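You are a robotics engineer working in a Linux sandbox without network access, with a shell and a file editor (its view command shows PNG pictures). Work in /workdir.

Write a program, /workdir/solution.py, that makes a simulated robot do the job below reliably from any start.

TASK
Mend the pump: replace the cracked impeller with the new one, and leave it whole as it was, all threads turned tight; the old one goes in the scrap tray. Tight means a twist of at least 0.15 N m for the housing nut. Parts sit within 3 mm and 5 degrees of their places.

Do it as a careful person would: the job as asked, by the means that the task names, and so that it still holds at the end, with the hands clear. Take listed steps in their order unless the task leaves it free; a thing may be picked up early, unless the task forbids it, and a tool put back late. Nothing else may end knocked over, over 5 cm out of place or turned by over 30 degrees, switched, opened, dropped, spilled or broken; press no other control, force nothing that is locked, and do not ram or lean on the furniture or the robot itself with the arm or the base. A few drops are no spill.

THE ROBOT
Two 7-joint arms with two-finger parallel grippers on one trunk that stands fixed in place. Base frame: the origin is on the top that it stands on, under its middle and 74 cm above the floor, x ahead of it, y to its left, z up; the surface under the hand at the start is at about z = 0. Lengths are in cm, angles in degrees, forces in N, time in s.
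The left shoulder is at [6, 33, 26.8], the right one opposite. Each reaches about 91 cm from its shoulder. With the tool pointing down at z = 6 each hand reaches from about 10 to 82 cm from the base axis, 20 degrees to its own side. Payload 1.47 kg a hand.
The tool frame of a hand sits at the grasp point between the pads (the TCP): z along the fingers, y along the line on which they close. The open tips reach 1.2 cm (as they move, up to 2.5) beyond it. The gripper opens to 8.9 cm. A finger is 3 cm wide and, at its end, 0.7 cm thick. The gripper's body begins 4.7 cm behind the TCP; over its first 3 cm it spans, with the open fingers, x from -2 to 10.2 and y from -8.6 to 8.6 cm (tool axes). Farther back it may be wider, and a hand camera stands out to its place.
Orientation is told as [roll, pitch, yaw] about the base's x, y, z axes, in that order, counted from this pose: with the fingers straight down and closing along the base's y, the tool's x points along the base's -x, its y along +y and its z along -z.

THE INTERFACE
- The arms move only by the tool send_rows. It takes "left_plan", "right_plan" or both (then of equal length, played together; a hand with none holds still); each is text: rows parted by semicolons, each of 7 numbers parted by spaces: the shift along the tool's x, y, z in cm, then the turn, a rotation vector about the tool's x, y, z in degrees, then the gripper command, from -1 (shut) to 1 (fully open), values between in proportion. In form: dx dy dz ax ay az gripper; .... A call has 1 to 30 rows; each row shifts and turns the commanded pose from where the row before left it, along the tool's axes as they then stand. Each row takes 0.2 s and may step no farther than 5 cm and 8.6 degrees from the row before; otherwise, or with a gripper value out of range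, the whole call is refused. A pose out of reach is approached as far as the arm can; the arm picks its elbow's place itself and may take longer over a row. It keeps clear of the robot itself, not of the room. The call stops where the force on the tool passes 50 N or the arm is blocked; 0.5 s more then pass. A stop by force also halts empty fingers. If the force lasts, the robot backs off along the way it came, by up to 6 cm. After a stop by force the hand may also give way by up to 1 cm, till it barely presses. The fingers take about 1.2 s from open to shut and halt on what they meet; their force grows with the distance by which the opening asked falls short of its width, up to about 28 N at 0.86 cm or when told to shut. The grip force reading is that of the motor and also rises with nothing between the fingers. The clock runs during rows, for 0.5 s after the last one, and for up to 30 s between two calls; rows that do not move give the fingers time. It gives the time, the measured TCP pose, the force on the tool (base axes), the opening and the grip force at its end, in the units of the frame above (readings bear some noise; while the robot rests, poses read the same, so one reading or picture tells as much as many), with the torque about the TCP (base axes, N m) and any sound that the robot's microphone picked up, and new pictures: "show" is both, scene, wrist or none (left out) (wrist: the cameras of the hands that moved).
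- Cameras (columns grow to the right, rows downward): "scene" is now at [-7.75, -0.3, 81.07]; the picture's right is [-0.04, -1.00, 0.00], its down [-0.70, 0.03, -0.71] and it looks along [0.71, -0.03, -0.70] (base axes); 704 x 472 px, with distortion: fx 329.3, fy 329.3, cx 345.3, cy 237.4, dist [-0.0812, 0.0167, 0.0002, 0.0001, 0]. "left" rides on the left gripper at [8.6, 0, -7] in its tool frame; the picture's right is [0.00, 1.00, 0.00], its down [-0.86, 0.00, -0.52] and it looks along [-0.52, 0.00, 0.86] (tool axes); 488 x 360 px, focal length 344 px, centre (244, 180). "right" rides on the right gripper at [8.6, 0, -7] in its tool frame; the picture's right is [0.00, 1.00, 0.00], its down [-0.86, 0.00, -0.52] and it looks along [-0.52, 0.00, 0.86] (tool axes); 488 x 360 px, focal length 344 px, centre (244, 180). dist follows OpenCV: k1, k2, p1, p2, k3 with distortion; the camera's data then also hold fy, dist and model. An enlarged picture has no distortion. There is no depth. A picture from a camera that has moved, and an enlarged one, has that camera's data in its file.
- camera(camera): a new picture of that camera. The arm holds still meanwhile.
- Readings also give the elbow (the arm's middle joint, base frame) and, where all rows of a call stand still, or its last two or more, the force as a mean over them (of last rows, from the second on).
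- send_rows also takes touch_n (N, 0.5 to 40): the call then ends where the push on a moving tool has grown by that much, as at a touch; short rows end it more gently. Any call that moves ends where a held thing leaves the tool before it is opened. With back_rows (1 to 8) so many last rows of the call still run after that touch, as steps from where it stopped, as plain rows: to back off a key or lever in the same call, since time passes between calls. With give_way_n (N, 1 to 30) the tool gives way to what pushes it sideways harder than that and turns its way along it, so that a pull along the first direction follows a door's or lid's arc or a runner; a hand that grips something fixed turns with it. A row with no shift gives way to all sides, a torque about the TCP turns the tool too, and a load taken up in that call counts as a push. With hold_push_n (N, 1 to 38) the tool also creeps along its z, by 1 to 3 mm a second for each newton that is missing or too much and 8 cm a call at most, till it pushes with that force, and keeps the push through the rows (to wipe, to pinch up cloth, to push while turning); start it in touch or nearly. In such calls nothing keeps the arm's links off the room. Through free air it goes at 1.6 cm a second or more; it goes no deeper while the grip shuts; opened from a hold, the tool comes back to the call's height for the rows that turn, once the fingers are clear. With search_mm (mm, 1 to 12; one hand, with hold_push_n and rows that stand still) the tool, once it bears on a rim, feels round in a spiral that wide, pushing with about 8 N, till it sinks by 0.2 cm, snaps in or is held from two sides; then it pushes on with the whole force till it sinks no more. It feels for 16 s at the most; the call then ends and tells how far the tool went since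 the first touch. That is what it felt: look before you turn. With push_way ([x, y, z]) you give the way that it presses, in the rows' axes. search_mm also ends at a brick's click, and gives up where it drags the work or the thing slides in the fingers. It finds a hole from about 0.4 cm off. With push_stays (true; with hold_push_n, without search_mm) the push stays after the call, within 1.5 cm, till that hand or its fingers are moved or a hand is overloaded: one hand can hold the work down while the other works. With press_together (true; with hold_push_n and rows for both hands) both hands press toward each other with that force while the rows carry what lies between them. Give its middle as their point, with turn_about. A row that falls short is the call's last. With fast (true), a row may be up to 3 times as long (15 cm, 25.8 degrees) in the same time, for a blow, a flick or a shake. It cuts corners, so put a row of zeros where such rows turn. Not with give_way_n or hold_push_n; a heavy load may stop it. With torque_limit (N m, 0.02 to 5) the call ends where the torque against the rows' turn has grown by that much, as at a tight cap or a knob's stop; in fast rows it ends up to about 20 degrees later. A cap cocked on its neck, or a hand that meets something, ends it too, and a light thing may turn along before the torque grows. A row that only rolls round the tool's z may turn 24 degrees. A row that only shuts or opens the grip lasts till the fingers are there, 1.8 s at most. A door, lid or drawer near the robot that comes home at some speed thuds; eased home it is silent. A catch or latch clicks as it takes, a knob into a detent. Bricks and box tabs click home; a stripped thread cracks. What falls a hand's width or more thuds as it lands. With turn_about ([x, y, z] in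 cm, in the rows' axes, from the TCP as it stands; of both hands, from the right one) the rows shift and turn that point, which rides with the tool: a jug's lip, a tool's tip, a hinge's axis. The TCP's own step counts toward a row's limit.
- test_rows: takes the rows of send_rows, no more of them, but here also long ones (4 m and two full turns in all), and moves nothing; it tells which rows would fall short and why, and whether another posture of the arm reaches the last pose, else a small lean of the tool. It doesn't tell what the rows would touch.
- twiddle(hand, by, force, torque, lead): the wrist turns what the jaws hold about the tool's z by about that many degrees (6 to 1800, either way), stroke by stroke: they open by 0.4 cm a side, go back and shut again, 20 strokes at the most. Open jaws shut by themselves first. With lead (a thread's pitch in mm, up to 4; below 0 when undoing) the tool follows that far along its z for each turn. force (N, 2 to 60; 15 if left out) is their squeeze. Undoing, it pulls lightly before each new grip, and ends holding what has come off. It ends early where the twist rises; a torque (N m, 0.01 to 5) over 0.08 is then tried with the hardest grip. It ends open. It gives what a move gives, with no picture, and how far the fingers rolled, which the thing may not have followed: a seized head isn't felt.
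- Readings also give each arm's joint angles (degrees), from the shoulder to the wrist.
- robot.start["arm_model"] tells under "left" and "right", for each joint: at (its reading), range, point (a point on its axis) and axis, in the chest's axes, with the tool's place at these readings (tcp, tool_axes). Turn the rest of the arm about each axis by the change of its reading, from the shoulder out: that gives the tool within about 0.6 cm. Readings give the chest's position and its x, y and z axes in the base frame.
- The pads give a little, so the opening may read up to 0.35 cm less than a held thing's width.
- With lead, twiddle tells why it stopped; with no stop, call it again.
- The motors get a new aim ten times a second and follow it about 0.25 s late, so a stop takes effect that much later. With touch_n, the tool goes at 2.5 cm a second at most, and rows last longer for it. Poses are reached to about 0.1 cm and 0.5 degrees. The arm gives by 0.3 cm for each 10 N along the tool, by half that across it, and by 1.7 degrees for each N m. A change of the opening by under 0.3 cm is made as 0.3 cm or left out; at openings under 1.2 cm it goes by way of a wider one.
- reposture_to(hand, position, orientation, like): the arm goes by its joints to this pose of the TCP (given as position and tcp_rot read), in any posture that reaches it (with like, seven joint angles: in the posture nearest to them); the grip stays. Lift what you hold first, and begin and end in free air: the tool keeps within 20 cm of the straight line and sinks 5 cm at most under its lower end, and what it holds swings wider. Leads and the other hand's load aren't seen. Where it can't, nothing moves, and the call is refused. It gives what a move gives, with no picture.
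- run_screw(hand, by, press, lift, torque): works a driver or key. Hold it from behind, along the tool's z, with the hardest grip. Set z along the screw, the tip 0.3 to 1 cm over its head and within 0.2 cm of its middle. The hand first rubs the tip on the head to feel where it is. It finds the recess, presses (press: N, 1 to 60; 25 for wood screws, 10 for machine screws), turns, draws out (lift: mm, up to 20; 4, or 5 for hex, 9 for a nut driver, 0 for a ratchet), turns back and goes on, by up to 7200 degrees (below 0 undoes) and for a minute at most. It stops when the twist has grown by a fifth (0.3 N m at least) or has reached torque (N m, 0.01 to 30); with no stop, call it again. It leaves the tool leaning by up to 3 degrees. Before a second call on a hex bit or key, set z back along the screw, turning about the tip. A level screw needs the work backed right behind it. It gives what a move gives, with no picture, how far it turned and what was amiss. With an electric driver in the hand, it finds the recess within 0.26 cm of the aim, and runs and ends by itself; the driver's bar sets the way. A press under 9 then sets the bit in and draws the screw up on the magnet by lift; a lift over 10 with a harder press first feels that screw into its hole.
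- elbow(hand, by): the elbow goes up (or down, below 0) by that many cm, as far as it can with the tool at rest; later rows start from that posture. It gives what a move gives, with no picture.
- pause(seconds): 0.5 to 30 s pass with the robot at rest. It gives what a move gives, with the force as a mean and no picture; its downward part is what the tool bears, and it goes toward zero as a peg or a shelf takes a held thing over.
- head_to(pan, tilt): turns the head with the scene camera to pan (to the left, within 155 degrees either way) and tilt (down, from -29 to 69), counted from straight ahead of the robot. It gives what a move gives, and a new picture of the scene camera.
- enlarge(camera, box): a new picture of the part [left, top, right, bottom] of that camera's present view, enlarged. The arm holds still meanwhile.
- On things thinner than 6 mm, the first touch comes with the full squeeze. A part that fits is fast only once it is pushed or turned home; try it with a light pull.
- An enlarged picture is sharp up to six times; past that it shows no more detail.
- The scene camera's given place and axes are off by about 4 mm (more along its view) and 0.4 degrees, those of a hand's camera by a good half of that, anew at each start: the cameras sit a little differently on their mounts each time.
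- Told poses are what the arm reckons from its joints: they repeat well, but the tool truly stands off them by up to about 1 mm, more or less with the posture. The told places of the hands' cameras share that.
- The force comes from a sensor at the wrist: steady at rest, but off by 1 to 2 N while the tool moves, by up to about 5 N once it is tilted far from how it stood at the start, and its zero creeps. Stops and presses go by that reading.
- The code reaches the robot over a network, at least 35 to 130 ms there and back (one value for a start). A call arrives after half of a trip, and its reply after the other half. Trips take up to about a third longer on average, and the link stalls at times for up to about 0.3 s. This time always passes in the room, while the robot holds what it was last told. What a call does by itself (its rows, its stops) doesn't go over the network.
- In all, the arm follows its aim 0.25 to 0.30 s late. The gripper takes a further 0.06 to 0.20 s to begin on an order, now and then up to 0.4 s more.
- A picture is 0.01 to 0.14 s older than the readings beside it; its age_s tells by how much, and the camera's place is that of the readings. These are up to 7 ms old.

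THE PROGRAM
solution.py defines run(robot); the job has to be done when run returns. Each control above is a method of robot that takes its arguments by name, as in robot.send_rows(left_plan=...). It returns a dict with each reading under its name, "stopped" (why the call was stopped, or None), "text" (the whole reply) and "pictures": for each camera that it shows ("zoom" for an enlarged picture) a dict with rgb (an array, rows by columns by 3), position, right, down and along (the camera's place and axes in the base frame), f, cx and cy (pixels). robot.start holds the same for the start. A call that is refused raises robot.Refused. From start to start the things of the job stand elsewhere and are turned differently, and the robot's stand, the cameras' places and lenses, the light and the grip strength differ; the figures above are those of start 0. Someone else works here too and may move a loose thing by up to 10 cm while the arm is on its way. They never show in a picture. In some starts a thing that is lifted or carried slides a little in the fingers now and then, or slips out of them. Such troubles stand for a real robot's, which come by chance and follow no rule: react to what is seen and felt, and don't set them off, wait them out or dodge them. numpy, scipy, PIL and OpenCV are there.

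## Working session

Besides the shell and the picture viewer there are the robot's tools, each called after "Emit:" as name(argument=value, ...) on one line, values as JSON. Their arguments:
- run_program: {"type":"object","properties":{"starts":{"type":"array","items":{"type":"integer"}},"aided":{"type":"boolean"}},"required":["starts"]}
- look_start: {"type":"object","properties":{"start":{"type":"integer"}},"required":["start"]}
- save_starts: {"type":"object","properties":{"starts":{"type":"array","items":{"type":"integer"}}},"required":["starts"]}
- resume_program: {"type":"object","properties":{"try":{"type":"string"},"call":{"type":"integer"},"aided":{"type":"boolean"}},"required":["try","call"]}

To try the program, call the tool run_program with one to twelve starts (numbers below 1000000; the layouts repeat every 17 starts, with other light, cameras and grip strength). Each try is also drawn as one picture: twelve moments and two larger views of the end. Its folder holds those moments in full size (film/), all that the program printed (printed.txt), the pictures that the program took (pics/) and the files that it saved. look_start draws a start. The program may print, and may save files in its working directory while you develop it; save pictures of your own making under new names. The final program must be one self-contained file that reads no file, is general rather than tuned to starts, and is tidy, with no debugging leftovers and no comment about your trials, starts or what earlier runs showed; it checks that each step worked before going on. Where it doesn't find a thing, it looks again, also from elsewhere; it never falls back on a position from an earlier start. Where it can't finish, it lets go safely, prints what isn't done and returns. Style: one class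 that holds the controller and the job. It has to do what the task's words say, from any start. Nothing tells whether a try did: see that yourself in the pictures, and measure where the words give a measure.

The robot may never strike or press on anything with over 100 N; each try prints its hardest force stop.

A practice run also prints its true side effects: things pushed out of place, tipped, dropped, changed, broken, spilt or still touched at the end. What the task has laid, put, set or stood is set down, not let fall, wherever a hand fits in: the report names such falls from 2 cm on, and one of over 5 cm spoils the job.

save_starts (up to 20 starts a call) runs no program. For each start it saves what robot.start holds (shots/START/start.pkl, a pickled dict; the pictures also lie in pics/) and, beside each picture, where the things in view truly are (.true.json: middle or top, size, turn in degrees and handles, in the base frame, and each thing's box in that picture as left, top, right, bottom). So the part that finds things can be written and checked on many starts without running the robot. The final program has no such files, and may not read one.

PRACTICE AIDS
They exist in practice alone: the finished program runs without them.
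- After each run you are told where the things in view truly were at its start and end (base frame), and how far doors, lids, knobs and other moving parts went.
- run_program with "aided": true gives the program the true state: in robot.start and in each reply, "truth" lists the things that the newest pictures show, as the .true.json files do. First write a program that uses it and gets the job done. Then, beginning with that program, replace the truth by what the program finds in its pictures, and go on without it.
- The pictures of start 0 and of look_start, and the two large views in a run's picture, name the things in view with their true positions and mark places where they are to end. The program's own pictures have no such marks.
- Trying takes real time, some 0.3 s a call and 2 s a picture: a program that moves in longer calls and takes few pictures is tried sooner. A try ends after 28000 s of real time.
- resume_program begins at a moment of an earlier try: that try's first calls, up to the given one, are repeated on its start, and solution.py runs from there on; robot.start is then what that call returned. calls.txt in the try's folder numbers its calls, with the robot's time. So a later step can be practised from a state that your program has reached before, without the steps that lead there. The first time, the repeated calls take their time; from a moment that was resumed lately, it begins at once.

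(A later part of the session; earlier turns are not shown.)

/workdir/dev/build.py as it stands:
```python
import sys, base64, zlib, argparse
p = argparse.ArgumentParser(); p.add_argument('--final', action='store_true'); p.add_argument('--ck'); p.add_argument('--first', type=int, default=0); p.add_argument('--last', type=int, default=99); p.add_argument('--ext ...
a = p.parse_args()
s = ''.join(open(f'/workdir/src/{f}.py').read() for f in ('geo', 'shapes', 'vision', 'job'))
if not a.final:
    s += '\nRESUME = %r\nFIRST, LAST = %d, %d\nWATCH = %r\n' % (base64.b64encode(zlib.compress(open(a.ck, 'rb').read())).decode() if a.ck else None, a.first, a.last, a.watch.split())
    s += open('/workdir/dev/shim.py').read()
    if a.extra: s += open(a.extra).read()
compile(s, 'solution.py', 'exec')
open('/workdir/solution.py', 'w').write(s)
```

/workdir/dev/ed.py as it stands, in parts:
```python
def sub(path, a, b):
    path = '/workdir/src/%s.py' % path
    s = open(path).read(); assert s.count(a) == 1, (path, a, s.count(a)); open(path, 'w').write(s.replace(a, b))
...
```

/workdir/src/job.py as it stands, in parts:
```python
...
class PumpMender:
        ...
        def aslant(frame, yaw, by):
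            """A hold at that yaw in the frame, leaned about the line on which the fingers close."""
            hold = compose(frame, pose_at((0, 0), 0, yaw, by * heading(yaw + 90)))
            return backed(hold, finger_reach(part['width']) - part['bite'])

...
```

```bash
cd /workdir && cat src/job.py
```

```text
# ---------------------------------------------------------------- the controller and the job

class PumpMender:
    """A step that has to be taken again raises LookupError; one that can't be done, RuntimeError."""

    def __init__(self, robot):
        self.robot, self.state = robot, dict(robot.start)
        self.aim, self.opening, self.lens, self.mount = {}, {}, {}, {}
        for hand, side in SIDE.items():
            place, roll = np.array(self.state[hand + '_position']), self.state[hand + '_joint angles'][6]
            self.aim[hand] = self.measured(hand, middle_yaw(hand, place) + side * roll)
            self.opening[hand] = self.state[hand + '_width']
            self.lens[hand] = view_of(robot.start['pictures'][hand]), self.aim[hand]
        self.hand = None            # the hand in the work area; the other is parked
        self.worker = None          # the hand that works on the pump
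        self.held = None            # the name of what the hand holds
        self.grasp = None           # its pose in the hand's frame
        self.lying = {}             # where the loose things were last seen
        self.fitted = {'old impeller', 'housing', *NUTS}
        self.stud = dict(zip(NUTS, STUDS))
        self.idle_twist = 0.        # the torque that the open hand reads
        self.snags = []             # poses that a hand did not get to
        self.failures = 0           # of the present step
        self.grid = ground(MAP_MIDDLE, BOARD_TOP, MAP_HALF, CELL)
        self.board_room = self.free_room = self.scene = None

    # ---- moving

    def call(self, control, **arguments):
        reply = getattr(self.robot, control)(**arguments)
        self.state.update(reply)
        return reply

    def measured(self, hand, yaw_near=None):
        rotation = Rotation.from_euler('xyz', self.state[hand + '_tcp_rot'], degrees=True).as_matrix()
        return pose_of(np.array(self.state[hand + '_position'], float), rotation,
                       self.aim[hand][3] if yaw_near is None else yaw_near)

    def reading(self, name):
        return np.array(self.state[self.hand + '_' + name])

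    @property
    def pose(self):
        return self.aim[self.hand]

    @property
    def veer(self):
        """A turn of the preferred yaw, so that each attempt comes from another side."""
        return (0, -55, 55, -110, 110, -165, 165)[self.failures % 7]

    @property
    def held_pose(self):
        return compose(self.measured(self.hand), self.grasp)

    def send(self, poses, **options):
        """Leads the hand through the poses; tells whether it got to the last."""
        hand = self.hand
        for first in range(0, len(poses), 30):
            part = [self.pose, *poses[first:first + 30]]
            reply = self.call('send_rows', **{hand + '_plan': rows_text(part, self.opening[hand])}, **options)
            short = bool(reply['stopped']) or 'out of reach' in reply['text']
            self.aim[hand] = self.measured(hand, part[len(part) // 2][3]) if short else part[-1]
            if self.held and self.reading('width') < .6 * kind(self.held)['width']:
                at, pump = self.held_pose, self.lying['pump']
                z = pump[2] + NUT_SEAT if apart(at, pump) < 5.5 else self.ground_at(at)
                self.lose(self.held, pose_at(at, z, at[3]), 'slipped out of the fingers')
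            if short:
                return False
        return True

    def lose(self, name, pose, how):
        """Notes that the part is no longer where it was taken to be."""
        self.held, self.lying[name] = None, pose
        self.fitted.discard(name)
        raise LookupError('the %s %s' % (name, how))

    def move(self, goal, step=3., **options):
        return self.send(line(self.pose, goal, step), **options)

    def push(self, rise):
        """A small step up or down that gives way to what pushes the hand sideways; gives the upward force."""
        self.move(self.pose + [*(.015 * self.reading('wrist_force')[:2]), rise, 0, 0, 0], .15)
        return self.reading('wrist_force')[2]

    def roll_to(self, yaw, degrees=23.9, **options):
        return self.send(line(self.pose, pose_at(self.pose, self.pose[2], yaw, self.pose[4:]), 1, degrees), **options)

    def grip(self, width):
        self.opening[self.hand] = width
        self.send([self.pose])
        return float(self.reading('width'))

    def reaches(self, poses):
        plan = {self.hand + '_plan': rows_text(thinned([self.pose, *poses], 31), self.opening[self.hand])}
        return 'short' not in self.robot.test_rows(**plan)['text']

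    def way_to(self, goal):
        """Poses that lead to the goal: straight, by a place with room to turn, or after rolling the camera
        out of the way. None if there are none."""
        hand, here, step = self.hand, self.pose, 3. if self.held else 4.5
        before, after = (carried_to(hand, pose, OPEN_PLACE, TRAVEL + 5) for pose in (here, goal))
        ways = [route(hand, here, goal, step),
                route(hand, here, before, step) + line(before, after, step) + route(hand, after, goal, step)]
        if here[2] > 15:
            unrolled = pose_at(here, here[2], middle_yaw(hand, here), here[4:])
            ways.append(line(here, unrolled, step) + route(hand, unrolled, goal, step))
        return next(filter(self.reaches, ways), None)

    def anchor(self):
        """Takes the free hand to be where it reads, so that the next move makes up for the difference."""
        self.aim[self.hand] = self.pose + .7 * (self.measured(self.hand) - self.pose)

    def try_go(self, goal):
        """Takes the hand to the goal, feeling its way down; tells whether it got there."""
        poses = self.way_to(goal) or []
        high = max((k + 1 for k, pose in enumerate(poses) if pose[2] > TRAVEL - .1), default=0)
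        if poses and self.send(poses[:high]) and self.send(poses[high:], touch_n=12):
            self.anchor()
            return True
        self.snags.append(goal)
        return False

    def go(self, goal):
        if not self.try_go(goal):
            raise LookupError('the %s hand did not get through' % self.hand)

    def park(self):
        if self.hand:
            self.go(parking(self.hand, self.pose))

    def tuck(self, hand):
        """Parks the hand by the arm's joints, in the posture that leaves the most room."""
        place = parking(hand, self.aim[hand])[:3]
        yaw = float(middle_yaw(hand, place))
        self.call('reposture_to', hand=hand, position=place.tolist(), orientation=[0, 0, yaw % 360], like=TUCKED)
        self.aim[hand] = self.measured(hand, yaw)

    def get_free(self):
        """Gets the arm out of a posture from which no rows lead away."""
        if self.hand and self.held not in self.fitted and not self.way_to(parking(self.hand, self.pose)):
            self.move(raised(lofted(self.hand, self.pose), 6), touch_n=12)
            if self.pose[2] > TRAVEL - 3:
                self.tuck(self.hand)

    def use(self, hand):
        if hand != self.hand:
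            self.park()
            self.hand = hand
            # The right shoulder bulges to one side, toward a pump that stands near it.
            if hand == 'left' and apart(self.lying['pump'], shoulder('right')) < 36 \
                    and self.state['right_joint angles'][0] < -10:
                self.tuck('right')
        if hand not in self.mount:
            self.calibrate()

    # ---- choosing places

    def on_map(self, layer, points):
        cells = np.round((np.asarray(points)[..., :2] - self.grid[0, 0, :2]) / CELL).astype(int)
        return layer[tuple(np.moveaxis(np.clip(cells, 0, len(layer) - 1), -1, 0))]

    def ground_at(self, points):
        return np.where(self.on_map(self.board_room, points) > 0, BOARD_TOP, 0.)

    def room_at(self, points, but):
        """How far the points are from all known things but one; over the pump, its finer shape counts."""
        over = points[:, 2].min() > PLATE_TOP
        return np.min([np.full(len(points), 50.)]
                      + [gaps(self.shape_of(name) if over else kind(name)['bulk'], pose, points)
                         for name, pose in self.lying.items() if name != but], 0)

    def cost(self, goal, name):
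        """How badly the hand fits there when it is opened for the named thing."""
        points = np.vstack([hand_points(kind(name, self.lying.get(name))['opening']) @ axes(goal).T + goal[:3],
                            wrist(self.hand, goal) + 7 * np.vstack([np.eye(3), -np.eye(3)])])
        margin = np.interp(points[:, 2], [0, 4, 11, 14, 27, 28], [2, 5, 5, 2, 2, 0])
        tight = 3 * np.maximum(1.2 - self.room_at(points, name), 0) ** 2 \
            + np.maximum(margin - self.on_map(self.free_room, points), 0) / 4 \
            + np.maximum(self.ground_at(points) + .1 - points[:, 2], 0) * 10
        snags = sum(np.linalg.norm((goal - snag) / [8, 8, 8, 30, 12, 12]) < 1 for snag in self.snags)
        return tight.sum() + strain(self.hand, goal) + tilt(goal) / 10 + 4 * snags

    def choose(self, goals, name, yaw=None, extra=0.):
        """The best of the goals that the hand can reach, or None. It prefers that yaw, else the present one."""
        goals = [wound(self.hand, goal) for goal in goals]
        yaw = (self.pose[3] if yaw is None else yaw) + self.veer
        costs = np.array([self.cost(goal, name) + abs(goal[3] - yaw) / 300 for goal in goals])
        ranked = [goals[k] for k in np.argsort(costs + extra) if costs[k] < 25]
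        return next((goal for goal in ranked[:10] + ranked[10:100:6] if self.way_to(goal)), None)

    def hands_for(self, place):
        """The hands that might reach the place, the fitter first."""
        if self.held:
            return [self.hand]
        costs = {hand: place_strain(hand, place) + 3 * (hand != self.worker) for hand in SIDE}
        return [hand for hand in sorted(SIDE, key=costs.get) if costs[hand] < min(costs.values()) + 40]

    def free_spots(self, name):
        """A few places where the part can stand: on the board or, second best, on the table beside it."""
        radius, cells = kind(name)['radius'], self.grid[::4, ::4].reshape(-1, 3)
        inset = self.on_map(self.board_room, cells)
        cells = np.c_[cells[:, :2], self.ground_at(cells)][
            (abs(inset) > min(radius, 3.5) + 1.5) & (inset > -10) & (cells[:, 0] > 14 + radius)
            & (self.on_map(self.free_room, cells) > radius + 1)]
        room = self.room_at(cells + [0, 0, .3], name) - radius
        if 'tray' in self.lying:
            room[gaps(TRAY, self.lying['tray'], cells + UP) < 0] = 0
        costs = [np.maximum(5 - gap, 0) ** 2 / 2 + apart(cell, self.lying['pump']) / 5 + 5 * (cell[2] == 0)
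                 + sum(place_strain(hand, cell) for hand in (self.hand, self.worker))
                 for cell, gap in zip(cells, room)]
        spots = []
        for k in np.argsort(costs):
            if room[k] > 1 and all(apart(cells[k], spot) > 5 for spot in spots):
                spots.append(cells[k])
        return spots[:6]

    # ---- looking

    def hand_view(self, picture):
        return view_of(picture, self.mount.get(self.hand, np.zeros(6)),
                       [(fingers(self.reading('width')), self.measured(self.hand))])

    def look(self, middle, radius):
        """An enlarged view from the hand's camera of what lies within the radius of a point."""
        pose, (lens, taken_at) = self.measured(self.hand), self.lens[self.hand]
        point = axes(taken_at) @ ((middle - pose[:3]) @ axes(pose)) + taken_at[:3]
        return self.hand_view(self.enlarge(self.hand, lens, point, radius))

    def look_at(self, name, guess, radius):
        """A view of where the thing may be, which knows what stands in the way."""
        part = kind(name)
        view = self.look(middle_of(name, guess), part['radius'] + radius)
        if self.held and name != self.held:
            view['covers'].append((kind(self.held)['shape'], self.held_pose))
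        if name == 'pump':
            view['covers'] += [(kind(other)['bulk'], self.seat_pose(other))
                               for other in self.fitted if 'impeller' in other]
        elif name != 'tray' and 'tray' in self.lying:
            view['covers'].append((TRAY_BULK[1:], self.lying['tray']))
        return view

    def enlarge(self, camera, view, point, radius):
        size = np.array(view['rgb'].shape[1::-1]) / 2
        half = size * np.clip(view['f'] * radius / np.linalg.norm(point - view['eye']) / size[1], 1 / 6, 1)
        middle = np.clip(project(view, point), half, 2 * size - half)
        box = [int(round(edge)) for edge in (*(middle - half), *(middle + half))]
        return self.call('enlarge', camera=camera, box=box)['pictures']['zoom']

    def shape_of(self, name):
        if name != 'pump':
            return kind(name)['shape']
        parts = [part for part in sorted(self.fitted) if 'impeller' not in part]
        return BARE_PUMP + [prism for part in parts for prism in shifted(kind(part)['shape'], *self.seat(part))]

    def seat(self, name):
        return (self.stud[name], NUT_SEAT) if name in NUTS else (np.zeros(2), PLATE_TOP)

    def seat_pose(self, name):
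        return compose(self.lying['pump'], pose_at(*self.seat(name)))

    def match(self, view, name, guesses, radius, swing=360, free=FLAT, likely=lambda pose: True):
        """The pose of the named thing near one of the guesses, and the share of its edges that confirm it."""
        shape, part = self.shape_of(name), kind(name)
        step, extent = 20 / min(part['radius'], 5), radius + part['radius']
        count = min(swing, part['period'] / 2) // step
        found = []
        for guess in guesses:
            poses = [guess + [0, 0, 0, yaw, 0, 0] for yaw in np.arange(-count, count + 1) * step]
            cell = .06 if extent < 5 else .1 if extent < 12 else .16
            found += [item for item in best_matches(view, shape, poses, radius, cell)[:3] if likely(item[1])]
        best = guesses[0], 0.
        for _, pose in sorted(found, key=lambda item: -item[0])[:30]:
            pose, quality, _ = fit([view], shape, pose, free)
            if quality > best[1] and likely(pose):
                best = pose, quality
            if best[1] > SURE:
                break
        return best

    def survey(self):
        """Maps the board and the free table round it from the head's camera."""
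        self.park()
        for head in (None, (0, 60), (0, 42), (35, 55), (-35, 55)):
            reply = self.call('head_to', pan=head[0], tilt=head[1]) if head else self.call('camera', camera='scene')
            self.scene = view_of(reply['pictures']['scene'])
            hue, saturation, value = seen = colours(self.scene, self.grid)
            green = patches(morphed(coloured('board', *seen), cv2.MORPH_OPEN, 3))
            if green and green[0].sum() * CELL ** 2 > 700:
                break
        else:
            raise RuntimeError("the kit's board is not in sight")
< truncated lines 292-584 >
...ce[2], yaw), inverse(self.grasp))
            ways = [leaned(self.hand, hold, by, place) for by in ((0, 10, 20, 30) if 'impeller' in name else (0,))]
            if abs(axes(self.grasp)[1, 2]) > .35:      # gripped endwise, it can't be stood up
                ways.append(pose_at(place, place[2], yaw))
            elif tilt(self.grasp) > TOPPLED:
                swings = (-90, -30, 30, 90) if 'impeller' in name else (-90, 90, 180)
                ways += [swung(hold, by * axes(hold)[:, 1], place) for by in swings]
            for goal in ways:
                goal = raised(goal, place[2] - lowest(part['shape'], compose(goal, self.grasp)))
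                rest, gap = compose(goal, self.grasp), max(0, place[2] + .1 - lowest(tips, goal))
                again = 0 if tilt(rest) < TOPPLED else 30 if tilt(rest) > OVERTURNED \
                    else 5 + min(self.cost(way, name) + more for way, more in self.holds(name, rest))
                goals.append(raised(goal, gap))
                against.append(tilt(rest) / 10 + again + 8 * gap + rank / 2)
        goal = self.choose(goals, name, extra=against)
        if goal is None:
            raise LookupError('the %s hand finds no place for the %s' % (self.hand, name))
        self.go(raised(goal, 5.5))
        if self.move(raised(goal, 1), .5, touch_n=2.5) and not self.move(raised(goal, -1.5), .1, touch_n=2):
            self.lying[name] = compose(goal, self.grasp)
            self.let_go(self.reading('width') + 1.45)
        else:
            self.move(raised(goal, 5.5))
            self.free_room[np.linalg.norm(self.grid[..., :2] - goal[:2], axis=2) < 5] = 0
            raise LookupError('the place for the %s is not as it was seen' % name)

    def set_aside(self):
        self.set_down(self.free_spots(self.held))

    def fetch(self, name):
        """Gets the part squarely into the working hand, if need be by setting it down and taking it anew."""
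        for limit in (6, 6, 15, 15, 15):
            self.pick_up(name)
            self.see_held()
            if self.hand == self.worker and tilt(self.grasp) < limit:
                return
            self.set_aside()
        raise LookupError('the %s does not come squarely into the hand' % name)

    # ---- working on the pump

    def work_yaw(self, name, turns, extra=0.):
        """The hand's best yaw at the part's seat, of these turns from the pump's."""
        seat = self.seat_pose(name)
        goal = self.choose([pose_at(seat, seat[2] + kind(name)['grip'], seat[3] + by) for by in turns],
                           'pump', middle_yaw(self.hand, seat), extra)
        if goal is None:
            raise LookupError('the %s hand finds no way to the pump' % self.hand)
        return goal[3]

    def grip_yaw(self, name):
        """The hand's yaw for a fitted part: by the impeller, the fingers have to pass between the studs."""
        if 'impeller' in name:
            return self.work_yaw(name, range(0, 360, 60), np.array([0, 4, 4] * 2))
        return self.work_yaw(name, range(0, 360, 20))

    def grip_fitted(self, name):
        """Grips a part where it sits on the pump."""
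        self.use(self.worker)
        self.opening[self.hand] = kind(name)['width'] + 1.5
        yaw = self.grip_yaw(name)
        self.see_pump(yaw)
        seat = self.seat_pose(name)
        goal = pose_at(seat, seat[2] + kind(name)['grip'], yaw)
        self.go(raised(goal, 5))
        seen = self.see_fitted(name)
        if seen is None and not self.failures:
            raise LookupError('the %s is not seen on the pump' % name)
        gap = 0 if seen is None or seen < .2 else seen
        self.go(raised(goal, gap + 3))
        self.close_on(name, raised(goal, gap), raised(seat, gap))

    def foot_height(self):
        """How high the held part's foot is over its seat."""
        return self.held_pose[2] - self.seat_pose(self.held)[2]

    def roll_range(self):
        """The least and the greatest yaw that the hand can roll to from here."""
        pose, middle = self.pose, middle_yaw(self.hand, self.pose)
        return [next((yaw for yaw in np.linspace(middle + way * ROLL, pose[3], 10)
                      if self.reaches(line(pose, pose_at(pose, pose[2], yaw + 6 * way), 1, 12))), pose[3])
                for way in (-1, 1)]

    def regrip(self, yaw, height):
        """Rolls the opened fingers to the yaw and grips anew the nut, which is that high over its seat."""
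        name, self.held = self.held, None
        seat, grip = self.seat_pose(name), kind(name)['grip']
        self.grip(3.2)
        self.anchor()
        self.move(pose_at(seat, seat[2] + height + grip, self.pose[3]))
        self.roll_to(yaw)
        self.idle_twist = self.reading('wrist_torque')[2]
        self.held, self.grasp = name, pose_at((0, 0), -grip)
        self.grip(0)

    def twist(self):
        return float(self.reading('wrist_torque')[2] - self.idle_twist)

    def unscrew(self, name):
        """Turns the held nut until a light pull lifts it off its stud."""
        (low, high), height = self.roll_range(), self.foot_height()
        for _ in range(40):
            self.regrip(low, height)
            self.roll_to(high)
            start, height = self.pose, height + PITCH * (self.pose[3] - low) / 360
            if height > .5:
                if self.move(raised(start, 1.2), .15, touch_n=6):
                    return
                self.move(start)
            if height > 1.3:
                break
        self.let_go(3.4)
        raise LookupError('the %s does not come off' % name)

    def pull_off(self, name):
        """Draws the held part straight up until it is free."""
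        start = self.pose
        for _ in range(20):
            force = self.push(.3)
            if self.foot_height() > 2.6 or force < -44:
                break
        if force < -8:
            self.move(start, .2, touch_n=40)
            self.let_go(kind(name)['opening'])
            raise LookupError('the %s does not come off' % name)

    def take_off(self, name):
        """Gets the part off the pump and into the hand."""
        if name in self.fitted:
            if not self.held:
                self.grip_fitted(name)
            if name in NUTS:
                self.unscrew(name)
            else:
                self.pull_off(name)
            self.fitted.remove(name)
        self.pick_up(name)

    def put_on(self, name, entry, sunk):
        """Lines the part up over its seat at the entry height and feeds it on until it is below the other."""
        self.fetch(name)
        if name == 'housing':
            yaw = self.work_yaw(name, np.array([0, 120, 240]) - self.grasp[3], np.array([0, 6, 6]))
        else:
            yaw = self.grip_yaw(name)
        self.see_pump(yaw)
        for height in (entry + 2.5, entry + .8, entry):
            self.see_held()
            target = raised(self.seat_pose(name), height)
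            target[3] = nearest(target[3], yaw + self.grasp[3], {'housing': 120, 'new impeller': 15}.get(name, 1))
            over = compose(target, inverse(self.grasp))
            self.go(over)
        if not self.move(raised(self.pose, -entry - .5), .1, touch_n=2 if name in NUTS else 4):
            if self.foot_height() > sunk:
                self.send([self.pose] * 10, hold_push_n=5, search_mm=3)
                self.aim[self.hand] = self.measured(self.hand)
            if self.foot_height() < sunk:
                self.fitted.add(name)
                return
        self.move(raised(over, 3), .5)
        if self.failures:
            self.set_aside()
        raise LookupError('the %s does not find its seat' % name)

    def check_seated(self, name):
        """Makes sure that the part sits home; if it doesn't, it is taken off for another attempt."""
        for _ in range(2):
            self.opening[self.hand] = 8.9
            self.see_pump(self.work_yaw(name, range(0, 360, 30)))
            seat = self.seat_pose(name)
            self.go(pose_at(seat, seat[2] + kind(name)['grip'] + 4.5, self.pose[3]))
            seen = self.see_fitted(name)
            if seen is not None and seen < .25:
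                return
            self.failures += 1
        self.take_off(name)
        raise LookupError('the %s did not sit home' % name)

    def press_home(self, name):
        """Presses the part down with the shut finger tips."""
        seat = self.seat_pose(name)
        over = pose_at(seat, seat[2] + kind(name)['height'] + finger_reach(0) + 2.5, self.pose[3])
        self.go(over)
        self.grip(0)
        if not self.move(raised(over, -3), .15, touch_n=4):
            for _ in range(25):
                if self.push(-.25) > 36:
                    break
        self.move(over, .5)

    def start_thread(self):
        """Turns the nut that has just been put on, about its own axis and before it is let go."""
        (low, high), axis = self.roll_range(), self.held_pose
        for yaw in (min(high, max(self.pose[3], low + 150)), low):
            by = yaw - self.pose[3]
            self.send([swung(self.pose, part * UP, axis) for part in np.linspace(0, by, int(abs(by) / 8) + 2)[1:]],
                      torque_limit=TIGHT)

    def run_down(self, name, least, enough):
        """Turns the held nut down until it takes enough twist, or the least that will do."""
        (low, high), height = self.roll_range(), max(0, self.foot_height())
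        for _ in range(25):
            self.regrip(high, height)
            self.move(raised(self.pose, -.05))
            free = self.roll_to(low, 16, torque_limit=SNUG) and self.twist() < SNUG
            height = max(0, height - PITCH * (high - self.pose[3]) / 360)
            if not free and self.feel_twist(low, high, height, enough) > least:
                return
        self.let_go(3.4)
        raise LookupError('the %s does not get tight' % name)

    def feel_twist(self, low, high, height, enough):
        """Turns the nut on in small steps until the twist is enough; gives the greatest twist."""
        self.regrip(high, height)
        most = 0
        for yaw in np.arange(high - 6, max(low, high - 110), -6):
            self.roll_to(yaw)
            most = max(most, self.twist())
            if most > enough:
                break
        return most

    def ease(self, by):
        """Turns the held nut back."""
        low, high = self.roll_range()
        strokes = int(np.ceil(by / max(high - low, 30)))
        for _ in range(strokes):
            self.regrip(low, 0)
            self.roll_to(low + by / strokes)

    # ---- the job

    def get_ready(self):
        for self.hand in SIDE:
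            self.park()
        self.find_pump()
        self.spot_from_head('tray')
        for place in self.sightings(self.scene, 'new impeller')[:1]:
            self.lying['new impeller'] = pose_at(place, self.ground_at(place))
        self.worker = min(SIDE, key=lambda hand: max(
            abs(apart(self.lying[name], shoulder(hand)) - 48) for name in ('pump', 'tray') if name in self.lying))
        self.use(self.worker)

    def remove(self, name):
        self.take_off(name)
        self.set_aside()

    def in_tray(self, name):
        """Looks whether the part lies in the tray."""
        self.find('tray')
        if not self.see_lying(name, self.lying[name], 2):
            self.find(name)
        tray, part = self.lying['tray'], self.lying[name]
        return gaps(TRAY, tray, pose_at(middle_of(name, part), tray[2] + 1.4)[None, :3])[0] < -1.3 \
            and lowest(IMPELLER, part) < tray[2] + 1.4

    def scrap(self, name):
        """Lays the part in the tray. One that has fallen into it stays there if the fingers can't get at it."""
        if self.failures > 3 and name in self.lying and self.in_tray(name):
            return
        self.take_off(name)
        self.fetch(name)
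        self.find('tray')
        self.set_down([self.lying['tray'][:3] + .4 * UP])
        if not self.in_tray(name):
            raise LookupError('the %s is not in the tray' % name)

    def fit_impeller(self, name):
        if name not in self.fitted:
            self.put_on(name, 2.5, 2.25)
            for _ in range(20):
                if self.push(-.25) > 36 or self.foot_height() < .15:
                    break
            self.move(self.measured(self.hand), .3)
            self.let_go(6.4)
        self.press_home(name)
        self.check_seated(name)

    def fit_housing(self, name):
        if name not in self.fitted:
            self.put_on(name, 2.8, .3)
            self.let_go(4.4)
        self.check_seated(name)

    def screw_on(self, name, slack=0):
        """Screws the nut tight, or leaves it slack by that angle: a nut that is tight too early tips the housing."""
        if name not in self.fitted:
            self.put_on(name, 1.7, .75)
            self.start_thread()
        elif not self.held:
            self.grip_fitted(name)
        if slack:
            self.run_down(name, SNUG, SNUG)
            self.ease(slack)
        else:
            self.run_down(name, TIGHT, ENOUGH)
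        self.let_go(3.4)
        self.check_seated(name)

    def steps(self):
        return [('find the kit', self.get_ready)] \
            + [('take off the ' + name, self.remove, name) for name in (*NUTS, 'housing')] \
            + [('put the old impeller in the scrap tray', self.scrap, 'old impeller'),
               ('fit the new impeller', self.fit_impeller, 'new impeller'),
               ('put the housing back', self.fit_housing, 'housing')] \
            + [('run the %s down' % name, self.screw_on, name, slack) for name, slack in zip(NUTS, (220, 70))] \
            + [('screw the %s tight' % name, self.screw_on, name) for name in NUTS[::-1]] \
            + [('take the hands clear', self.park)]

    def attempt(self, task, step, *arguments):
        """Takes the step, again if it goes wrong; tells whether it got done."""
        for self.failures in range(ATTEMPTS):
            try:
                if self.failures:
                    self.get_free()
                step(*arguments)
                return True
            except (LookupError, self.robot.Refused) as trouble:
                print('To %s: %s.' % (task, trouble))
            except RuntimeError as trouble:
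                print('To %s: %s.' % (task, trouble))
                break
        return False

    def withdraw(self):
        """Lets go of what the hand holds where it is safe, and takes the hand clear."""
        if self.held in self.fitted:
            self.let_go(kind(self.held)['opening'])
        elif self.held:
            self.set_aside()
        self.park()

    def mend(self):
        steps = self.steps()
        while steps and self.attempt(*steps[0]):
            steps.pop(0)
        if steps:
            self.attempt('let go and withdraw', self.withdraw)
            print('Not done: %s.' % '; '.join(step[0] for step in steps))
        else:
            print('The pump is mended.')


def run(robot):
    PumpMender(robot).mend()
```

```bash
cd /workdir && sed -n 290,590p src/job.py
```

```text
        else:
            raise RuntimeError("the kit's board is not in sight")
        board = morphed(hull(green[0]), cv2.MORPH_DILATE, 3)
        rim = morphed(board, cv2.MORPH_DILATE, 17) & ~board & (value > 0)
        table = (np.abs(hue - np.median(hue[rim])) < 9) & (saturation > .65 * np.median(saturation[rim]))
        free = morphed(table | morphed(board, cv2.MORPH_DILATE, 5), cv2.MORPH_CLOSE, 3)
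        for patch in patches(~free):
            free |= patch & (patch.sum() * CELL ** 2 < 100)
        free = next(patch for patch in patches(free) if patch[board].any())
        self.board_room = room_within(board) - room_within(~board)
        self.free_room = room_within(free | (self.grid[..., 0] < 14))

    def sightings(self, view, name):
        """Places where the view shows the thing's colour in about its size, the likeliest first."""
        fine = ground(MAP_MIDDLE, BOARD_TOP + 1, MAP_HALF, CELL / 2)
        seen = colours(view, fine)
        mask = coloured(name, *seen) & ~coloured('board', *seen)
        mask &= (self.on_map(self.board_room, fine) > (0 if name == 'pump' else -25)) \
            & (self.on_map(self.free_room, fine) > 0) & (fine[..., 0] > 2)
        mask = morphed(morphed(mask, cv2.MORPH_CLOSE, 3), cv2.MORPH_OPEN, 7 if name == 'pump' else 3)
        area, found = np.pi * kind(name)['radius'] ** 2, []
        for patch in patches(mask):
            share = patch.sum() * (CELL / 2) ** 2 / area
            if .04 < share < 4:
                found.append((abs(np.log(share)), fine[patch].mean(0)))
        return [place for _, place in sorted(found, key=lambda item: item[0])]

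    def spot_from_head(self, name):
        """Finds the pump or the tray in the head's camera; tells whether it did."""
        for place in self.sightings(self.scene, name)[:3]:
            view = view_of(self.enlarge('scene', self.scene, place, 15))
            pose, quality = self.match(view, name, [pose_at(place, BOARD_TOP)], 7)
            if quality > .35:
                self.lying[name] = pose
                return True
        return False

    def find_pump(self):
        self.survey()
        if not self.spot_from_head('pump'):
            self.call('head_to', pan=self.veer / 5, tilt=55)
            raise LookupError('the pump is not in sight')

    def calibrate(self):
        """Finds how the hand's camera truly sits, from views of the pump all round."""
        views, poses = [], []
        self.opening[self.hand] = 8.9
        turns = np.linspace(-135, 135, 6) + middle_yaw(self.hand, self.lying['pump'])
        for k, yaw in enumerate(turns if self.pose[3] < turns.mean() else turns[::-1]):
            pump = self.lying['pump']
            if self.try_go(pose_at(pump[:2] + 2.5 * heading(yaw + 90 * (k % 3 - 1)), TRAVEL + 3 * (k % 2), yaw)):
                view = self.look_at('pump', pump, 0)
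                pose, quality = self.match(view, 'pump', [pump], 3, 12)
                if quality > .4:
                    views, poses, self.lying['pump'] = views + [view], poses + [pose], pose
        if len(views) > 2:
            pose, quality, mount = fit(views, self.shape_of('pump'), np.mean(poses, 0), FLAT,
                                       (.5, .3, .15, .08, .05), calibrate=True)
            if quality > .6:
                self.lying['pump'], self.mount[self.hand] = pose, mount
                return
        self.find_pump()
        raise LookupError('the views of the pump do not agree')

    def see_pump(self, yaw):
        """Measures the pump from above, looking past what the hand holds."""
        for radius, height in ((2, 22), (12, 27), (2, 22)):
            pump = self.lying['pump']
            self.go(pose_at(pump[:2] + 3 * heading(yaw), height, yaw))
            pose, quality = self.match(self.look_at('pump', pump, radius - 2), 'pump', [pump], radius, 4 * radius)
            if .35 < quality <= .6 and apart(pose, pump) < .3:
                return
            if quality > .6:
                self.lying['pump'] = pose
                if radius == 2:
                    return
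        self.find_pump()
        raise LookupError('the pump is not where it was seen')

    def see_held(self):
        """Measures how the part sits in the fingers."""
        name, hand, guess = self.held, self.measured(self.hand), self.held_pose
        view = self.look_at(name, guess, 1.2)
        pose, quality = self.match(view, name, [raised(guess, by) for by in (0, -.5, .5)], .8, 10, ALL,
                                   partial(between_fingers, name, hand))
        if np.linalg.norm(pose[4:] - hand[4:]) < 2.5:
            pose = fit([view], kind(name)['shape'], np.r_[pose[:4], hand[4:]], LEVEL)[0]
        if quality > .6:
            self.grasp = compose(inverse(hand), pose)

    def see_fitted(self, name):
        """How high over its seat the part is seen; None if it is not on or just over it."""
        seat = self.seat_pose(name)
        view = self.look_at(name, seat, 1.5)
        pose, quality = self.match(view, name, [raised(seat, by) for by in (0, .6, 1.2, 1.9)], .6, free=ALL)
        if quality > .6 and apart(pose, seat) < .6 and tilt(pose) < 10:
            ray = backed(pose, kind(name)['height'])[:3] - view['eye']
            return float(pose[2] - seat[2] + ray[2] * (ray[:2] @ (seat - pose)[:2]) / (ray[:2] @ ray[:2] + 10))
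        return None

    def restings(self, name, guess, eye):
        """The poses in which the part can lie, on the ground or on the kit, where the eye sees the guess."""
        part, ray, pump = kind(name), middle_of(name, guess) - eye, self.lying['pump']
        grounds = set(self.ground_at(guess[:2] + 3 * heading(np.arange(0, 360, 90))))
        levels = [(z, pump, np.inf) for z in grounds] + [(pump[2] + 2, pump, 12)] \
            + [(pump[2] + z, pump, 5 + part['radius']) for z in (PLATE_TOP, 8.3, NUT_SEAT)] \
            + [(self.lying[other][2] + .4, self.lying[other], 9) for other in {'tray'} & set(self.lying)]
        for (level, centre, extent), angle in product(levels, part['tilts']):
            for way in np.linspace(0, 360, 1 + int(16 * np.sin(np.radians(angle))), endpoint=False):
                pose = pose_at((0, 0), 0, way + 90, angle * heading(way))
                z = level + middle_of(name, pose)[2] - lowest(part['shape'], pose)
                middle = eye + ray * (z - eye[2]) / ray[2]
                if apart(middle, centre) < extent:
                    yield pose + [*(middle - middle_of(name, pose)), 0, 0, 0]

    def could_be(self, name, view, pose):
        """Whether the view shows the thing's colour at that pose, clear of the pump and the other parts."""
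        part, middle = kind(name), middle_of(name, pose)
        for other in {*NUTS, 'old impeller'} - {name} if name in NUTS else ():
            at = self.seat_pose(other) if other in self.fitted & {*NUTS} else self.lying.get(other)
            if at is not None and apart(*project(view, [middle, middle_of(other, at)])) \
                    < (kind(other)['radius'] + .1) * view['f'] / np.linalg.norm(middle - view['eye']):
                return False
        patch = ground(middle, middle[2], .6 * part['radius'], .12 * part['radius'])
        shown = coloured(name, *colours(view, patch), mirroring=True).ravel() & ~hidden(view, patch.reshape(-1, 3))
        return shown.mean() > .25 and gaps(PUMP_CORE, self.lying['pump'], middle[None])[0] > part['height'] / 2 - .8

    def match_lying(self, name, guess, radius):
        """The pose of a loose thing near the guess, and the share of its edges that confirm it."""
        view = self.look_at(name, guess, radius + .5)
        free = FLAT if name in (*NUTS, 'tray') else ALL     # a nut's knurls would confirm almost any lean
        stands = name == 'housing' and radius < 4 and tilt(guess) < 2 and guess[2] < BOARD_TOP + .3
        likely = partial(self.could_be, name, view)
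        best = self.match(view, name, [guess], radius, 360, FLAT if stands else free, likely)
        if name == 'tray' or radius > 6 or best[1] > (SURE if name in NUTS else .82):
            return best
        other = self.match(view, name, list(self.restings(name, guess, view['eye'])), radius, 360, free, likely)
        return other if other[1] > best[1] + .02 else best

    def see_lying(self, name, guess, radius):
        """Measures a loose thing near the guess; tells whether it is there."""
        pose, quality = self.match_lying(name, guess, radius)
        strayed = name in self.lying and np.linalg.norm((pose - self.lying[name])[:3]) > .5
        if quality < min(kind(name)['proof'], 1 if strayed else SEEN):
            return False
        self.lying[name] = pose
        return True

    def inspect(self, name, guess, radius, avoid=None):
        """Takes a hand's camera over the guess to look for the thing within the radius; if need be, from
        a second side, away from the yaw of the first."""
        yaws = range(0, 360, 30) if avoid is None else avoid + np.arange(120, 241, 30)
        for hand in self.hands_for(guess):
            self.use(hand)
            goals = [leaned(hand, pose_at(guess, z, yaw), by, guess[:3])
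                     for z, yaw, by in product((guess[2] + 12 + radius, PARKED), yaws, (-15, 0, 15, 30))]
            goal = self.choose(goals, name, extra=[goal[2] / 6 for goal in goals])
            if goal is not None:
                if not self.held:
                    self.opening[hand] = 8.9
                self.go(goal)
                return self.see_lying(name, guess, radius) \
                    or avoid is None and self.inspect(name, guess, radius, goal[3])
        return False

    def guesses(self, view, name):
        """Upright poses on the ground where the view may show the thing."""
        poses = [pose_at(place, self.ground_at(place)) for place in self.sightings(view, name)]
        return [pose for pose in poses if self.could_be(name, view, pose)][:5]

    def look_round(self, name, last):
        """Looks for the thing to all sides from over the pump, first toward where it was."""
        pump, radius = self.lying['pump'], 2 + kind(name)['radius'] / 2
        for yaw in bearing(last[:2] - pump[:2]) + self.veer + np.array([0, 60, -60, 120, -120, 180]):
            self.use(self.hand if self.held else self.worker)
            if self.try_go(wound(self.hand, pose_at(pump, 28, yaw))):
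                view = self.hand_view(self.call('camera', camera=self.hand)['pictures'][self.hand])
                found = [self.match_lying(name, guess, radius) for guess in self.guesses(view, name)]
                found.sort(key=lambda item: -item[1])
                if any(quality > .7 and self.inspect(name, pose, 2) for pose, quality in found):
                    return True
        return False

    def find(self, name):
        """Finds a loose thing: about where it was, else from over the pump, else from the head."""
        last = self.lying.get(name, self.lying['pump'])
        if name in self.lying and name != 'tray' and apart(last, self.seat_pose(name)) < 4:
            self.use(self.worker)
            self.see_pump(self.work_yaw(name, range(0, 360, 30)))
            if self.see_fitted(name) is not None:
                del self.lying[name]
                self.fitted.add(name)
                raise LookupError('the %s is on its seat' % name)
        radii = () if name not in self.lying else (3,) if name in NUTS else (3, 11)
        if any(self.inspect(name, last, radius) for radius in radii) or self.look_round(name, last):
            return
        self.survey()
        if not any(self.inspect(name, guess, 3) for guess in self.guesses(self.scene, name)):
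            raise LookupError('the %s is not in sight' % name)

    # ---- taking and putting

    def close_on(self, name, goal, pose):
        """Lowers the open hand round the part, which has that pose, and grips it."""
        part, play = kind(name, pose), .4 if tilt(pose) < ASKEW else .8
        if not (self.move(backed(goal, .3), 1.5, touch_n=6) and self.move(goal, .3, touch_n=6)):
            self.move(backed(self.pose, .15))
        if np.linalg.norm((self.pose - goal)[:3]) > .65 or abs(self.grip(0) - part['width']) > play:
            self.grip(part['opening'])
            self.move(backed(goal, 5))
            self.snags.append(goal)
            self.lose(name, pose, 'was missed by the fingers')
        self.held, self.grasp = name, compose(inverse(self.measured(self.hand)), pose)
        self.grasp[1] = 0
        if 'impeller' in name and tilt(self.grasp) > 90:        # it is the same either way up
            self.grasp = flipped(self.grasp, part['height'])

    def holds(self, name, pose, rough=False):
        """Poses of the hand round the lying part, each with what speaks against it. Rough ones, from any
        side or by the fingers' edge, will do to get a nut out of a corner."""
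        hand, part, holds = self.hand, kind(name, pose), []
        waist, floor = backed(pose, part['waist']), lowest(part['shape'], pose) + .1
        level = pose_at(waist, waist[2])

        def aslant(frame, yaw, by):
            """A hold at that yaw in the frame, leaned about the line on which the fingers close."""
            hold = compose(frame, pose_at((0, 0), 0, yaw, by * heading(yaw + 90)))
            return backed(hold, finger_reach(part['width']) - part['bite'])

        if tilt(pose) < TOPPLED:
            for yaw in range(0, 360, 45 if 'impeller' in name else 20):
                hold = pose_at((0, 0), part['grip'], yaw)
                at_seat = strain(hand, wound(hand, compose(self.seat_pose(name), hold))) \
                    if name == 'housing' and hand == self.worker else 0
                for by in range(-30, 31, 10):
                    way = leaned(hand, compose(pose, hold), by, waist)
                    uneven = part['width'] * abs(axes(way)[:, 1] @ axes(pose)[:, 2])
                    holds.append((way, at_seat + abs(by) / 10 + 10 * max(uneven - 1, 0)))
            if tilt(pose) > ASKEW:
                holds += [(aslant(waist, yaw, by), 1) for yaw in range(0, 360, 15) for by in (-40, -20, 20, 40)]
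        else:
            # Leaned far enough toward one side, the hand can give the part a quarter turn as it sets it down.
            axis, idle = axes(pose)[:, 2], 10 + abs(self.veer) / 20
            if tilt(pose) > OVERTURNED:
                frame, sides = flipped(waist, 0), range(0, 360, part['period'] or 30)
            else:
                frame, sides = level, bearing(axis) + np.array([0, 180] if 'impeller' in name else [0])
            for side in sides:
                holds += [(aslant(frame, side, 60), 0), (aslant(frame, side + 180, -30), 0)]
                holds += [(aslant(frame, side + back, by), idle) for back, by in ((0, 0), (0, -30), (180, 0), (180, 30))]
            if tilt(pose) <= OVERTURNED:
                holds += [(swung(hold, by * axis, waist), against + 2) for hold, against in holds for by in (-20, 20)]
        if rough:
            holds += [(aslant(level, yaw, by), 14 + abs(by) / 20)
                      for yaw in range(0, 360, 15) for by in (-20, 0, 25, 50)]
            holds += [(compose(hold, pose_at((x, 0), 0)), against + 4) for hold, against in holds for x in (-.8, .8)]
        return [(wound(hand, raised(hold, max(0, floor - lowest(fingers(part['width']), hold)))), against)
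                for hold, against in holds]

    def pick_up(self, name):
        if self.held == name:
            return
        self.find(name)
        pose = self.lying[name]
        for hand in self.hands_for(pose):
            self.use(hand)
            holds, against = zip(*self.holds(name, pose, name in NUTS))
            goal = self.choose(holds, name, extra=against)
            if goal is not None:
                break
        else:
            raise LookupError('no hand finds a way to the %s' % name)
        self.opening[hand] = kind(name, pose)['opening']
        self.go(backed(goal, 5.5))
        shift = self.see_lying(name, pose, 1) and middle_of(name, self.lying[name]) - middle_of(name, pose)
        if shift is False or np.linalg.norm(shift) > 1.2 or axes(pose)[:, 2] @ axes(self.lying[name])[:, 2] < .95:
            raise LookupError('the %s is not where it was seen' % name)
        goal[:3] += shift
        self.go(backed(goal, 4))
        self.close_on(name, goal, self.lying[name])
        del self.lying[name]
        self.move(raised(self.pose, 3), 1)

    def let_go(self, opening):
        self.held = None
        self.grip(opening)
        self.move(backed(self.pose, 4.5), 1.5)

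    def set_down(self, places):
        """Sets the held part on the best of the places that the hand can reach, as upright as it can."""
        name, part = self.held, kind(self.held)
        self.see_held()
        goals, against, tips = [], [], fingers(self.reading('width'))[::3]
        for (rank, place), yaw in product(enumerate(places), range(0, 360, 30)):
            hold = compose(pose_at(place, place[2], yaw), inverse(self.grasp))
            ways = [leaned(self.hand, hold, by, place) for by in ((0, 10, 20, 30) if 'impeller' in name else (0,))]
            if abs(axes(self.grasp)[1, 2]) > .35:      # gripped endwise, it can't be stood up
                ways.append(pose_at(place, place[2], yaw))
            elif tilt(self.grasp) > TOPPLED:
                swings = (-90, -30, 30, 90) if 'impeller' in name else (-90, 90, 180)
                ways += [swung(hold, by * axes(hold)[:, 1], place) for by in swings]
```

```bash
cd /workdir && cat dev/mkdrop.py dev/mkres.py dev/ev.py; ls runs | tail -15
```

```text
import sys
# usage: mkdrop.py "SALT, RANGE, LEAN, DROPS" "python list of steps"
open('/tmp/x.py','w').write('SALT, RANGE, LEAN, DROPS = %s\n' % sys.argv[1] + open('/workdir/dev/drop.py').read() + ('''
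def DRIVE(m):
    steps = m.steps()
    for k, step in enumerate(%s):
        L('== step', k, step[0], 'call', _n[0]); _save(m, k)
        if not m.attempt(*step): print('GAVE UP', k); return
''' % sys.argv[2] if len(sys.argv) > 2 else ''))
import sys, re, subprocess
# usage: mkres.py RUN "part name" [which slip] [last step]: builds a program that goes on from just after that slip
run, name = 'runs/' + sys.argv[1], sys.argv[2]; which = int(sys.argv[3]) if len(sys.argv) > 3 else 0
for l in open(run + '/log.txt'):
    if l.startswith('== step'): step = int(l.split()[2])
    m = re.match(r'\s+(\d+) send \S+ ([lr]) ', l)
    if m: call, hand = int(m[1]), {'l': 'left', 'r': 'right'}[m[2]]
    if l.startswith('PRINT') and name + ' slipped' in l:
        if not which: break
        which -= 1
last = int(sys.argv[4]) if len(sys.argv) > 4 else step
open('/tmp/x.py', 'w').write('''
def DRIVE(m):
    m.hand = %r; name = %r
    for h, side in SIDE.items():
        m.aim[h] = m.measured(h, middle_yaw(h, np.array(m.state[h + '_position'])) + side * m.state[h + '_joint angles'][6])
    m.opening[m.hand] = 0; m.fitted.discard(name); m.held = None
    pump, at = m.lying['pump'], m.pose
    m.lying[name] = pose_at(at, pump[2] + NUT_SEAT if apart(at, pump) < 5.5 else m.ground_at(at))
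    L('DROP')
    for k in range(%d, %d):
        L('== step', k); _save(m, k)
        if not m.attempt(*m.steps()[k]): print('GAVE UP', k); break
''' % (hand, name, step, last + 1))
subprocess.run(['python3', 'dev/build.py', '--ck', '%s/ck%02d.pkl' % (run, step), '--extra', '/tmp/x.py'])
print('resume at call', call)
import sys, re, numpy as np
# unusual events: shifts in the fingers, things found elsewhere, weak matches, stops
for d in sys.argv[1:]:
    out = []; prev = ''; step = ''; call = ''
    for l in open(d + '/log.txt'):
        if l.startswith('== step'): step = l.split()[2]
        m = re.match(r'\s+(\d+) send', l)
        if m: call = m[1]
        m = re.match(r'\s+match (\d+) (.*?) r (\S+) \[(.*?)\] q (\S+) moved \[(.*?)\]', l)
        if m:
            mv = np.array(m[6].split(), float); q = float(m[5]); p = np.array(m[4].split(), float)
            if prev.startswith('> see_held') and (np.linalg.norm(mv) > .3 or q < .8): out.append('s%s c%s #%s held %s %s q%.2f lean %s' % (step, call, m[1], m[2], mv, q, p[4:].round()))
            elif int(step) > 0 and not prev.startswith('> see_held') and (np.hypot(*mv[:2]) > .7 or q < .72): out.append('s%s c%s #%s %s r%s %s q%.2f' % (step, call, m[1], m[2], m[3], mv[:2].round(1), q))
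        if l.startswith('PRINT') and 'end' not in l[:10]: out.append('s%s c%s %s' % (step, call, l[6:].strip().split(': ')[-1]))
        if ' send ' in l and re.search(r"\['(?!stopped in row \d+ \(\w+ hand\): (TOUCH|the torque))(?!the \w+ tool went)", l): out.append('s%s c%s %s' % (step, call, l[l.rindex("['"):].strip()[:90]))
        if not l.startswith('    TRUTH'): prev = l
    seen = []; [seen.append(o) for o in out if o not in seen]
    print(d.split('/')[-1], ' | '.join(seen[:14]))
038_start153
038_start154
038_start155
039_start300
039_start301
039_start302
039_start303
039_start304
039_start305
039_start306
039_start307
039_start308
039_start309
039_start310
039_start311
```

```bash
cd /workdir && cp -r src /tmp/src_v7 && python3 - <<'E'
exec(open('dev/ed.py').read())
sub('src/job.py', """                holds += [(aslant(frame, side + back, by), idle) for back, by in ((0, 0), (0, -30), (180, 0), (180, 30))]
""", """                holds += [(aslant(frame, side + back, by), idle)
                          for back, by in ((0, 0), (0, -30), (180, 0), (180, 30))]
""")
E
awk 'length>120{print FILENAME": "FNR": "length}' src/*.py; python3 dev/mkres.py 039_start305 "first nut"; cat dev/drop.py; cat runs/039_start305/printed.txt | head -30
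```

```text
src/job.py: 539: 121
resume at call 455
# practice only: opens the fingers while carrying, to try the recovery
_send = PumpMender.send
_rng = [None]; _lift = dict(name=None, path=0, at=0, count={})
def _s(self, poses, **options):
    if _rng[0] is None: _rng[0] = np.random.default_rng(int(self.lens['left'][0]['image'].sum() + self.aim['left'][0] * 1e3) + SALT)
    d = _lift
    if not self.held or self.held in self.fitted: d['name'] = None
    elif not options and self.held in DROPS and tilt(self.grasp) < 15:
        if d['name'] != self.held:
            n = d['count'][self.held] = d['count'].get(self.held, 0) + 1
            d.update(name=self.held, path=0, at=_rng[0].uniform(*RANGE) if n in DROPS[self.held] else 1e9)
        last = self.pose
        for k, p in enumerate(poses):
            step = np.linalg.norm((p - last)[:3])
            if d['path'] + step > d['at']:
                cut = last + (p - last) * (d['at'] - d['path']) / step; d['at'] = 1e9
                _send(self, list(poses[:k]) + [cut])
                if cut[2] > 12 and LEAN:
                    for _ in range(5):
                        g = swung(cut, [*(_rng[0].uniform(*LEAN) * heading(_rng[0].uniform(0, 360))), 0], cut)
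                        if self.cost(g, self.held) < 8 and self.reaches(line(cut, g, 3)): _send(self, line(cut, g, 3)); break
                L('DROP', self.held, self.held_pose); name, self.held = self.held, None
                self.grip(kind(name)['width'] + 1.2); self.grip(0); self.held = name
                self.call('enlarge', camera='scene', box=[0, 0, 704, 472])
                return _send(self, [self.pose])
            d['path'] += step; last = p
    return _send(self, poses, **options)
PumpMender.send = _s
To fit the new impeller: the new impeller is not where it was seen.
To run the first nut down: the first nut slipped out of the fingers.
To run the first nut down: the first nut does not come squarely into the hand.
To run the first nut down: the first nut slipped out of the fingers.
To run the first nut down: the first nut was missed by the fingers.
To run the first nut down: the first nut does not come squarely into the hand.
To run the first nut down: the first nut does not come squarely into the hand.
To run the first nut down: the first nut does not come squarely into the hand.
To run the first nut down: the first nut does not come squarely into the hand.
To run the first nut down: the first nut does not come squarely into the hand.
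To run the first nut down: the first nut does not come squarely into the hand.
To run the first nut down: the first nut does not come squarely into the hand.
To run the first nut down: the first nut does not come squarely into the hand.
GAVE UP 8
end 2540.4Traceback (most recent call last):
  File "<stdin>", line 2, in <module>
  File "<string>", line 3, in sub
FileNotFoundError: [Errno 2] No such file or directory: '/workdir/src/src/job.py.py'
```

```bash
cd /workdir && cat dev/ed.py; python3 - <<'E'
exec(open('dev/ed.py').read())
sub('job', """                holds += [(aslant(frame, side + back, by), idle) for back, by in ((0, 0), (0, -30), (180, 0), (180, 30))]
""", """                holds += [(aslant(frame, side + back, by), idle)
                          for back, by in ((0, 0), (0, -30), (180, 0), (180, 30))]
""")
E
awk 'length>120{print FILENAME": "FNR": "length}' src/*.py; python3 dev/mkres.py 039_start305 "first nut"
```

```text
def sub(path, a, b):
    path = '/workdir/src/%s.py' % path
    s = open(path).read(); assert s.count(a) == 1, (path, a, s.count(a)); open(path, 'w').write(s.replace(a, b))
def method(name, text, path='job'):
    """Replaces the def of that name (up to the next def, comment rule or class end)."""
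    import re
    path = '/workdir/src/%s.py' % path
    s = open(path).read()
    m = re.search(r'^( *)def %s\(.*?(?=\n+(?:\1def |\1@|\1# ----|def |# ----|[A-Z_]+[ ,].*=)|\n*\Z)' % name, s, re.S | re.M)
    assert m, name
    open(path, 'w').write(s[:m.start()] + text.strip('\n') + s[m.end():] if text else s[:m.start()] + s[m.end():].lstrip('\n'))
resume at call 455
```

Emit:
resume_program(try="039_start305", call=455)

```text
start 305: the program ran to its end; ended at 932 s after 180 calls; force stops 0; side effects: none; picture: runs/040_start305/film.png
truly, at the start (base frame, cm): impeller middle [22.3, -1.0, 2.0], turned 17.0 degrees; pump housing middle [27.2, -15.0, 9.9], turned -90.0 degrees; housing nut middle [30.6, -15.0, 11.5], turned -90.0 degrees; housing nut middle [23.7, -11.0, 11.5], turned -90.0 degrees; housing nut middle [23.7, -19.0, 11.5], turned -90.0 degrees; scrap tray top [34.0, 6.5, 1.3], turned -90.0 degrees; water pump leaflet middle [54.8, 12.9, 13.3], turned -89.0 degrees; scrap tray middle [34.0, 6.5, 2.3], turned -90.0 degrees; striped t-shirt middle [56.8, -28.0, 3.9], its own corners (two of the hem, then the upper outer ends) [[64.9, -28.5, 0.6], [57.3, -30.3, 0.5], [55.2, -18.2, 0.5], [62.9, -35.3, 0.7]], the middle of its top edge [47.8, -22.7, 0.5], 17% lying open; water pump body middle [26.0, -15.0, 6.4], turned -90.0 degrees; white washing basket middle [57.7, -27.0, 4.5], turned -90.0 degrees; water pump kit board middle [28.0, -15.0, 0.5], turned -90.0 degrees
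truly, at the end (base frame, cm): pump housing middle [27.2, -15.2, 9.9], turned -90.0 degrees; housing nut middle [30.6, -15.2, 11.6], turned 34.0 degrees; housing nut middle [37.9, -23.2, 1.9], turned 56.0 degrees; housing nut middle [32.1, -29.1, 1.9], turned 55.0 degrees; cracked impeller middle [34.0, 6.4, 2.4], turned -120.0 degrees; scrap tray top [34.0, 6.4, 1.3], turned -90.0 degrees; water pump body middle [26.0, -15.2, 6.4], turned -90.0 degrees; water pump kit board middle [28.0, -15.1, 0.5], turned -90.0 degrees; scrap tray middle [34.0, 6.4, 2.3], turned -90.0 degrees; striped t-shirt middle [56.8, -28.0, 3.9], its own corners (two of the hem, then the upper outer ends) [[64.9, -28.5, 0.6], [57.3, -30.3, 0.5], [55.2, -18.2, 0.5], [62.9, -35.3, 0.7]], the middle of its top edge [47.8, -22.7, 0.5], 17% lying open; white washing basket middle [57.7, -27.0, 4.5], turned -90.0 degrees; water pump leaflet middle [54.8, 12.9, 13.3], turned -89.0 degrees
end 932.0
```

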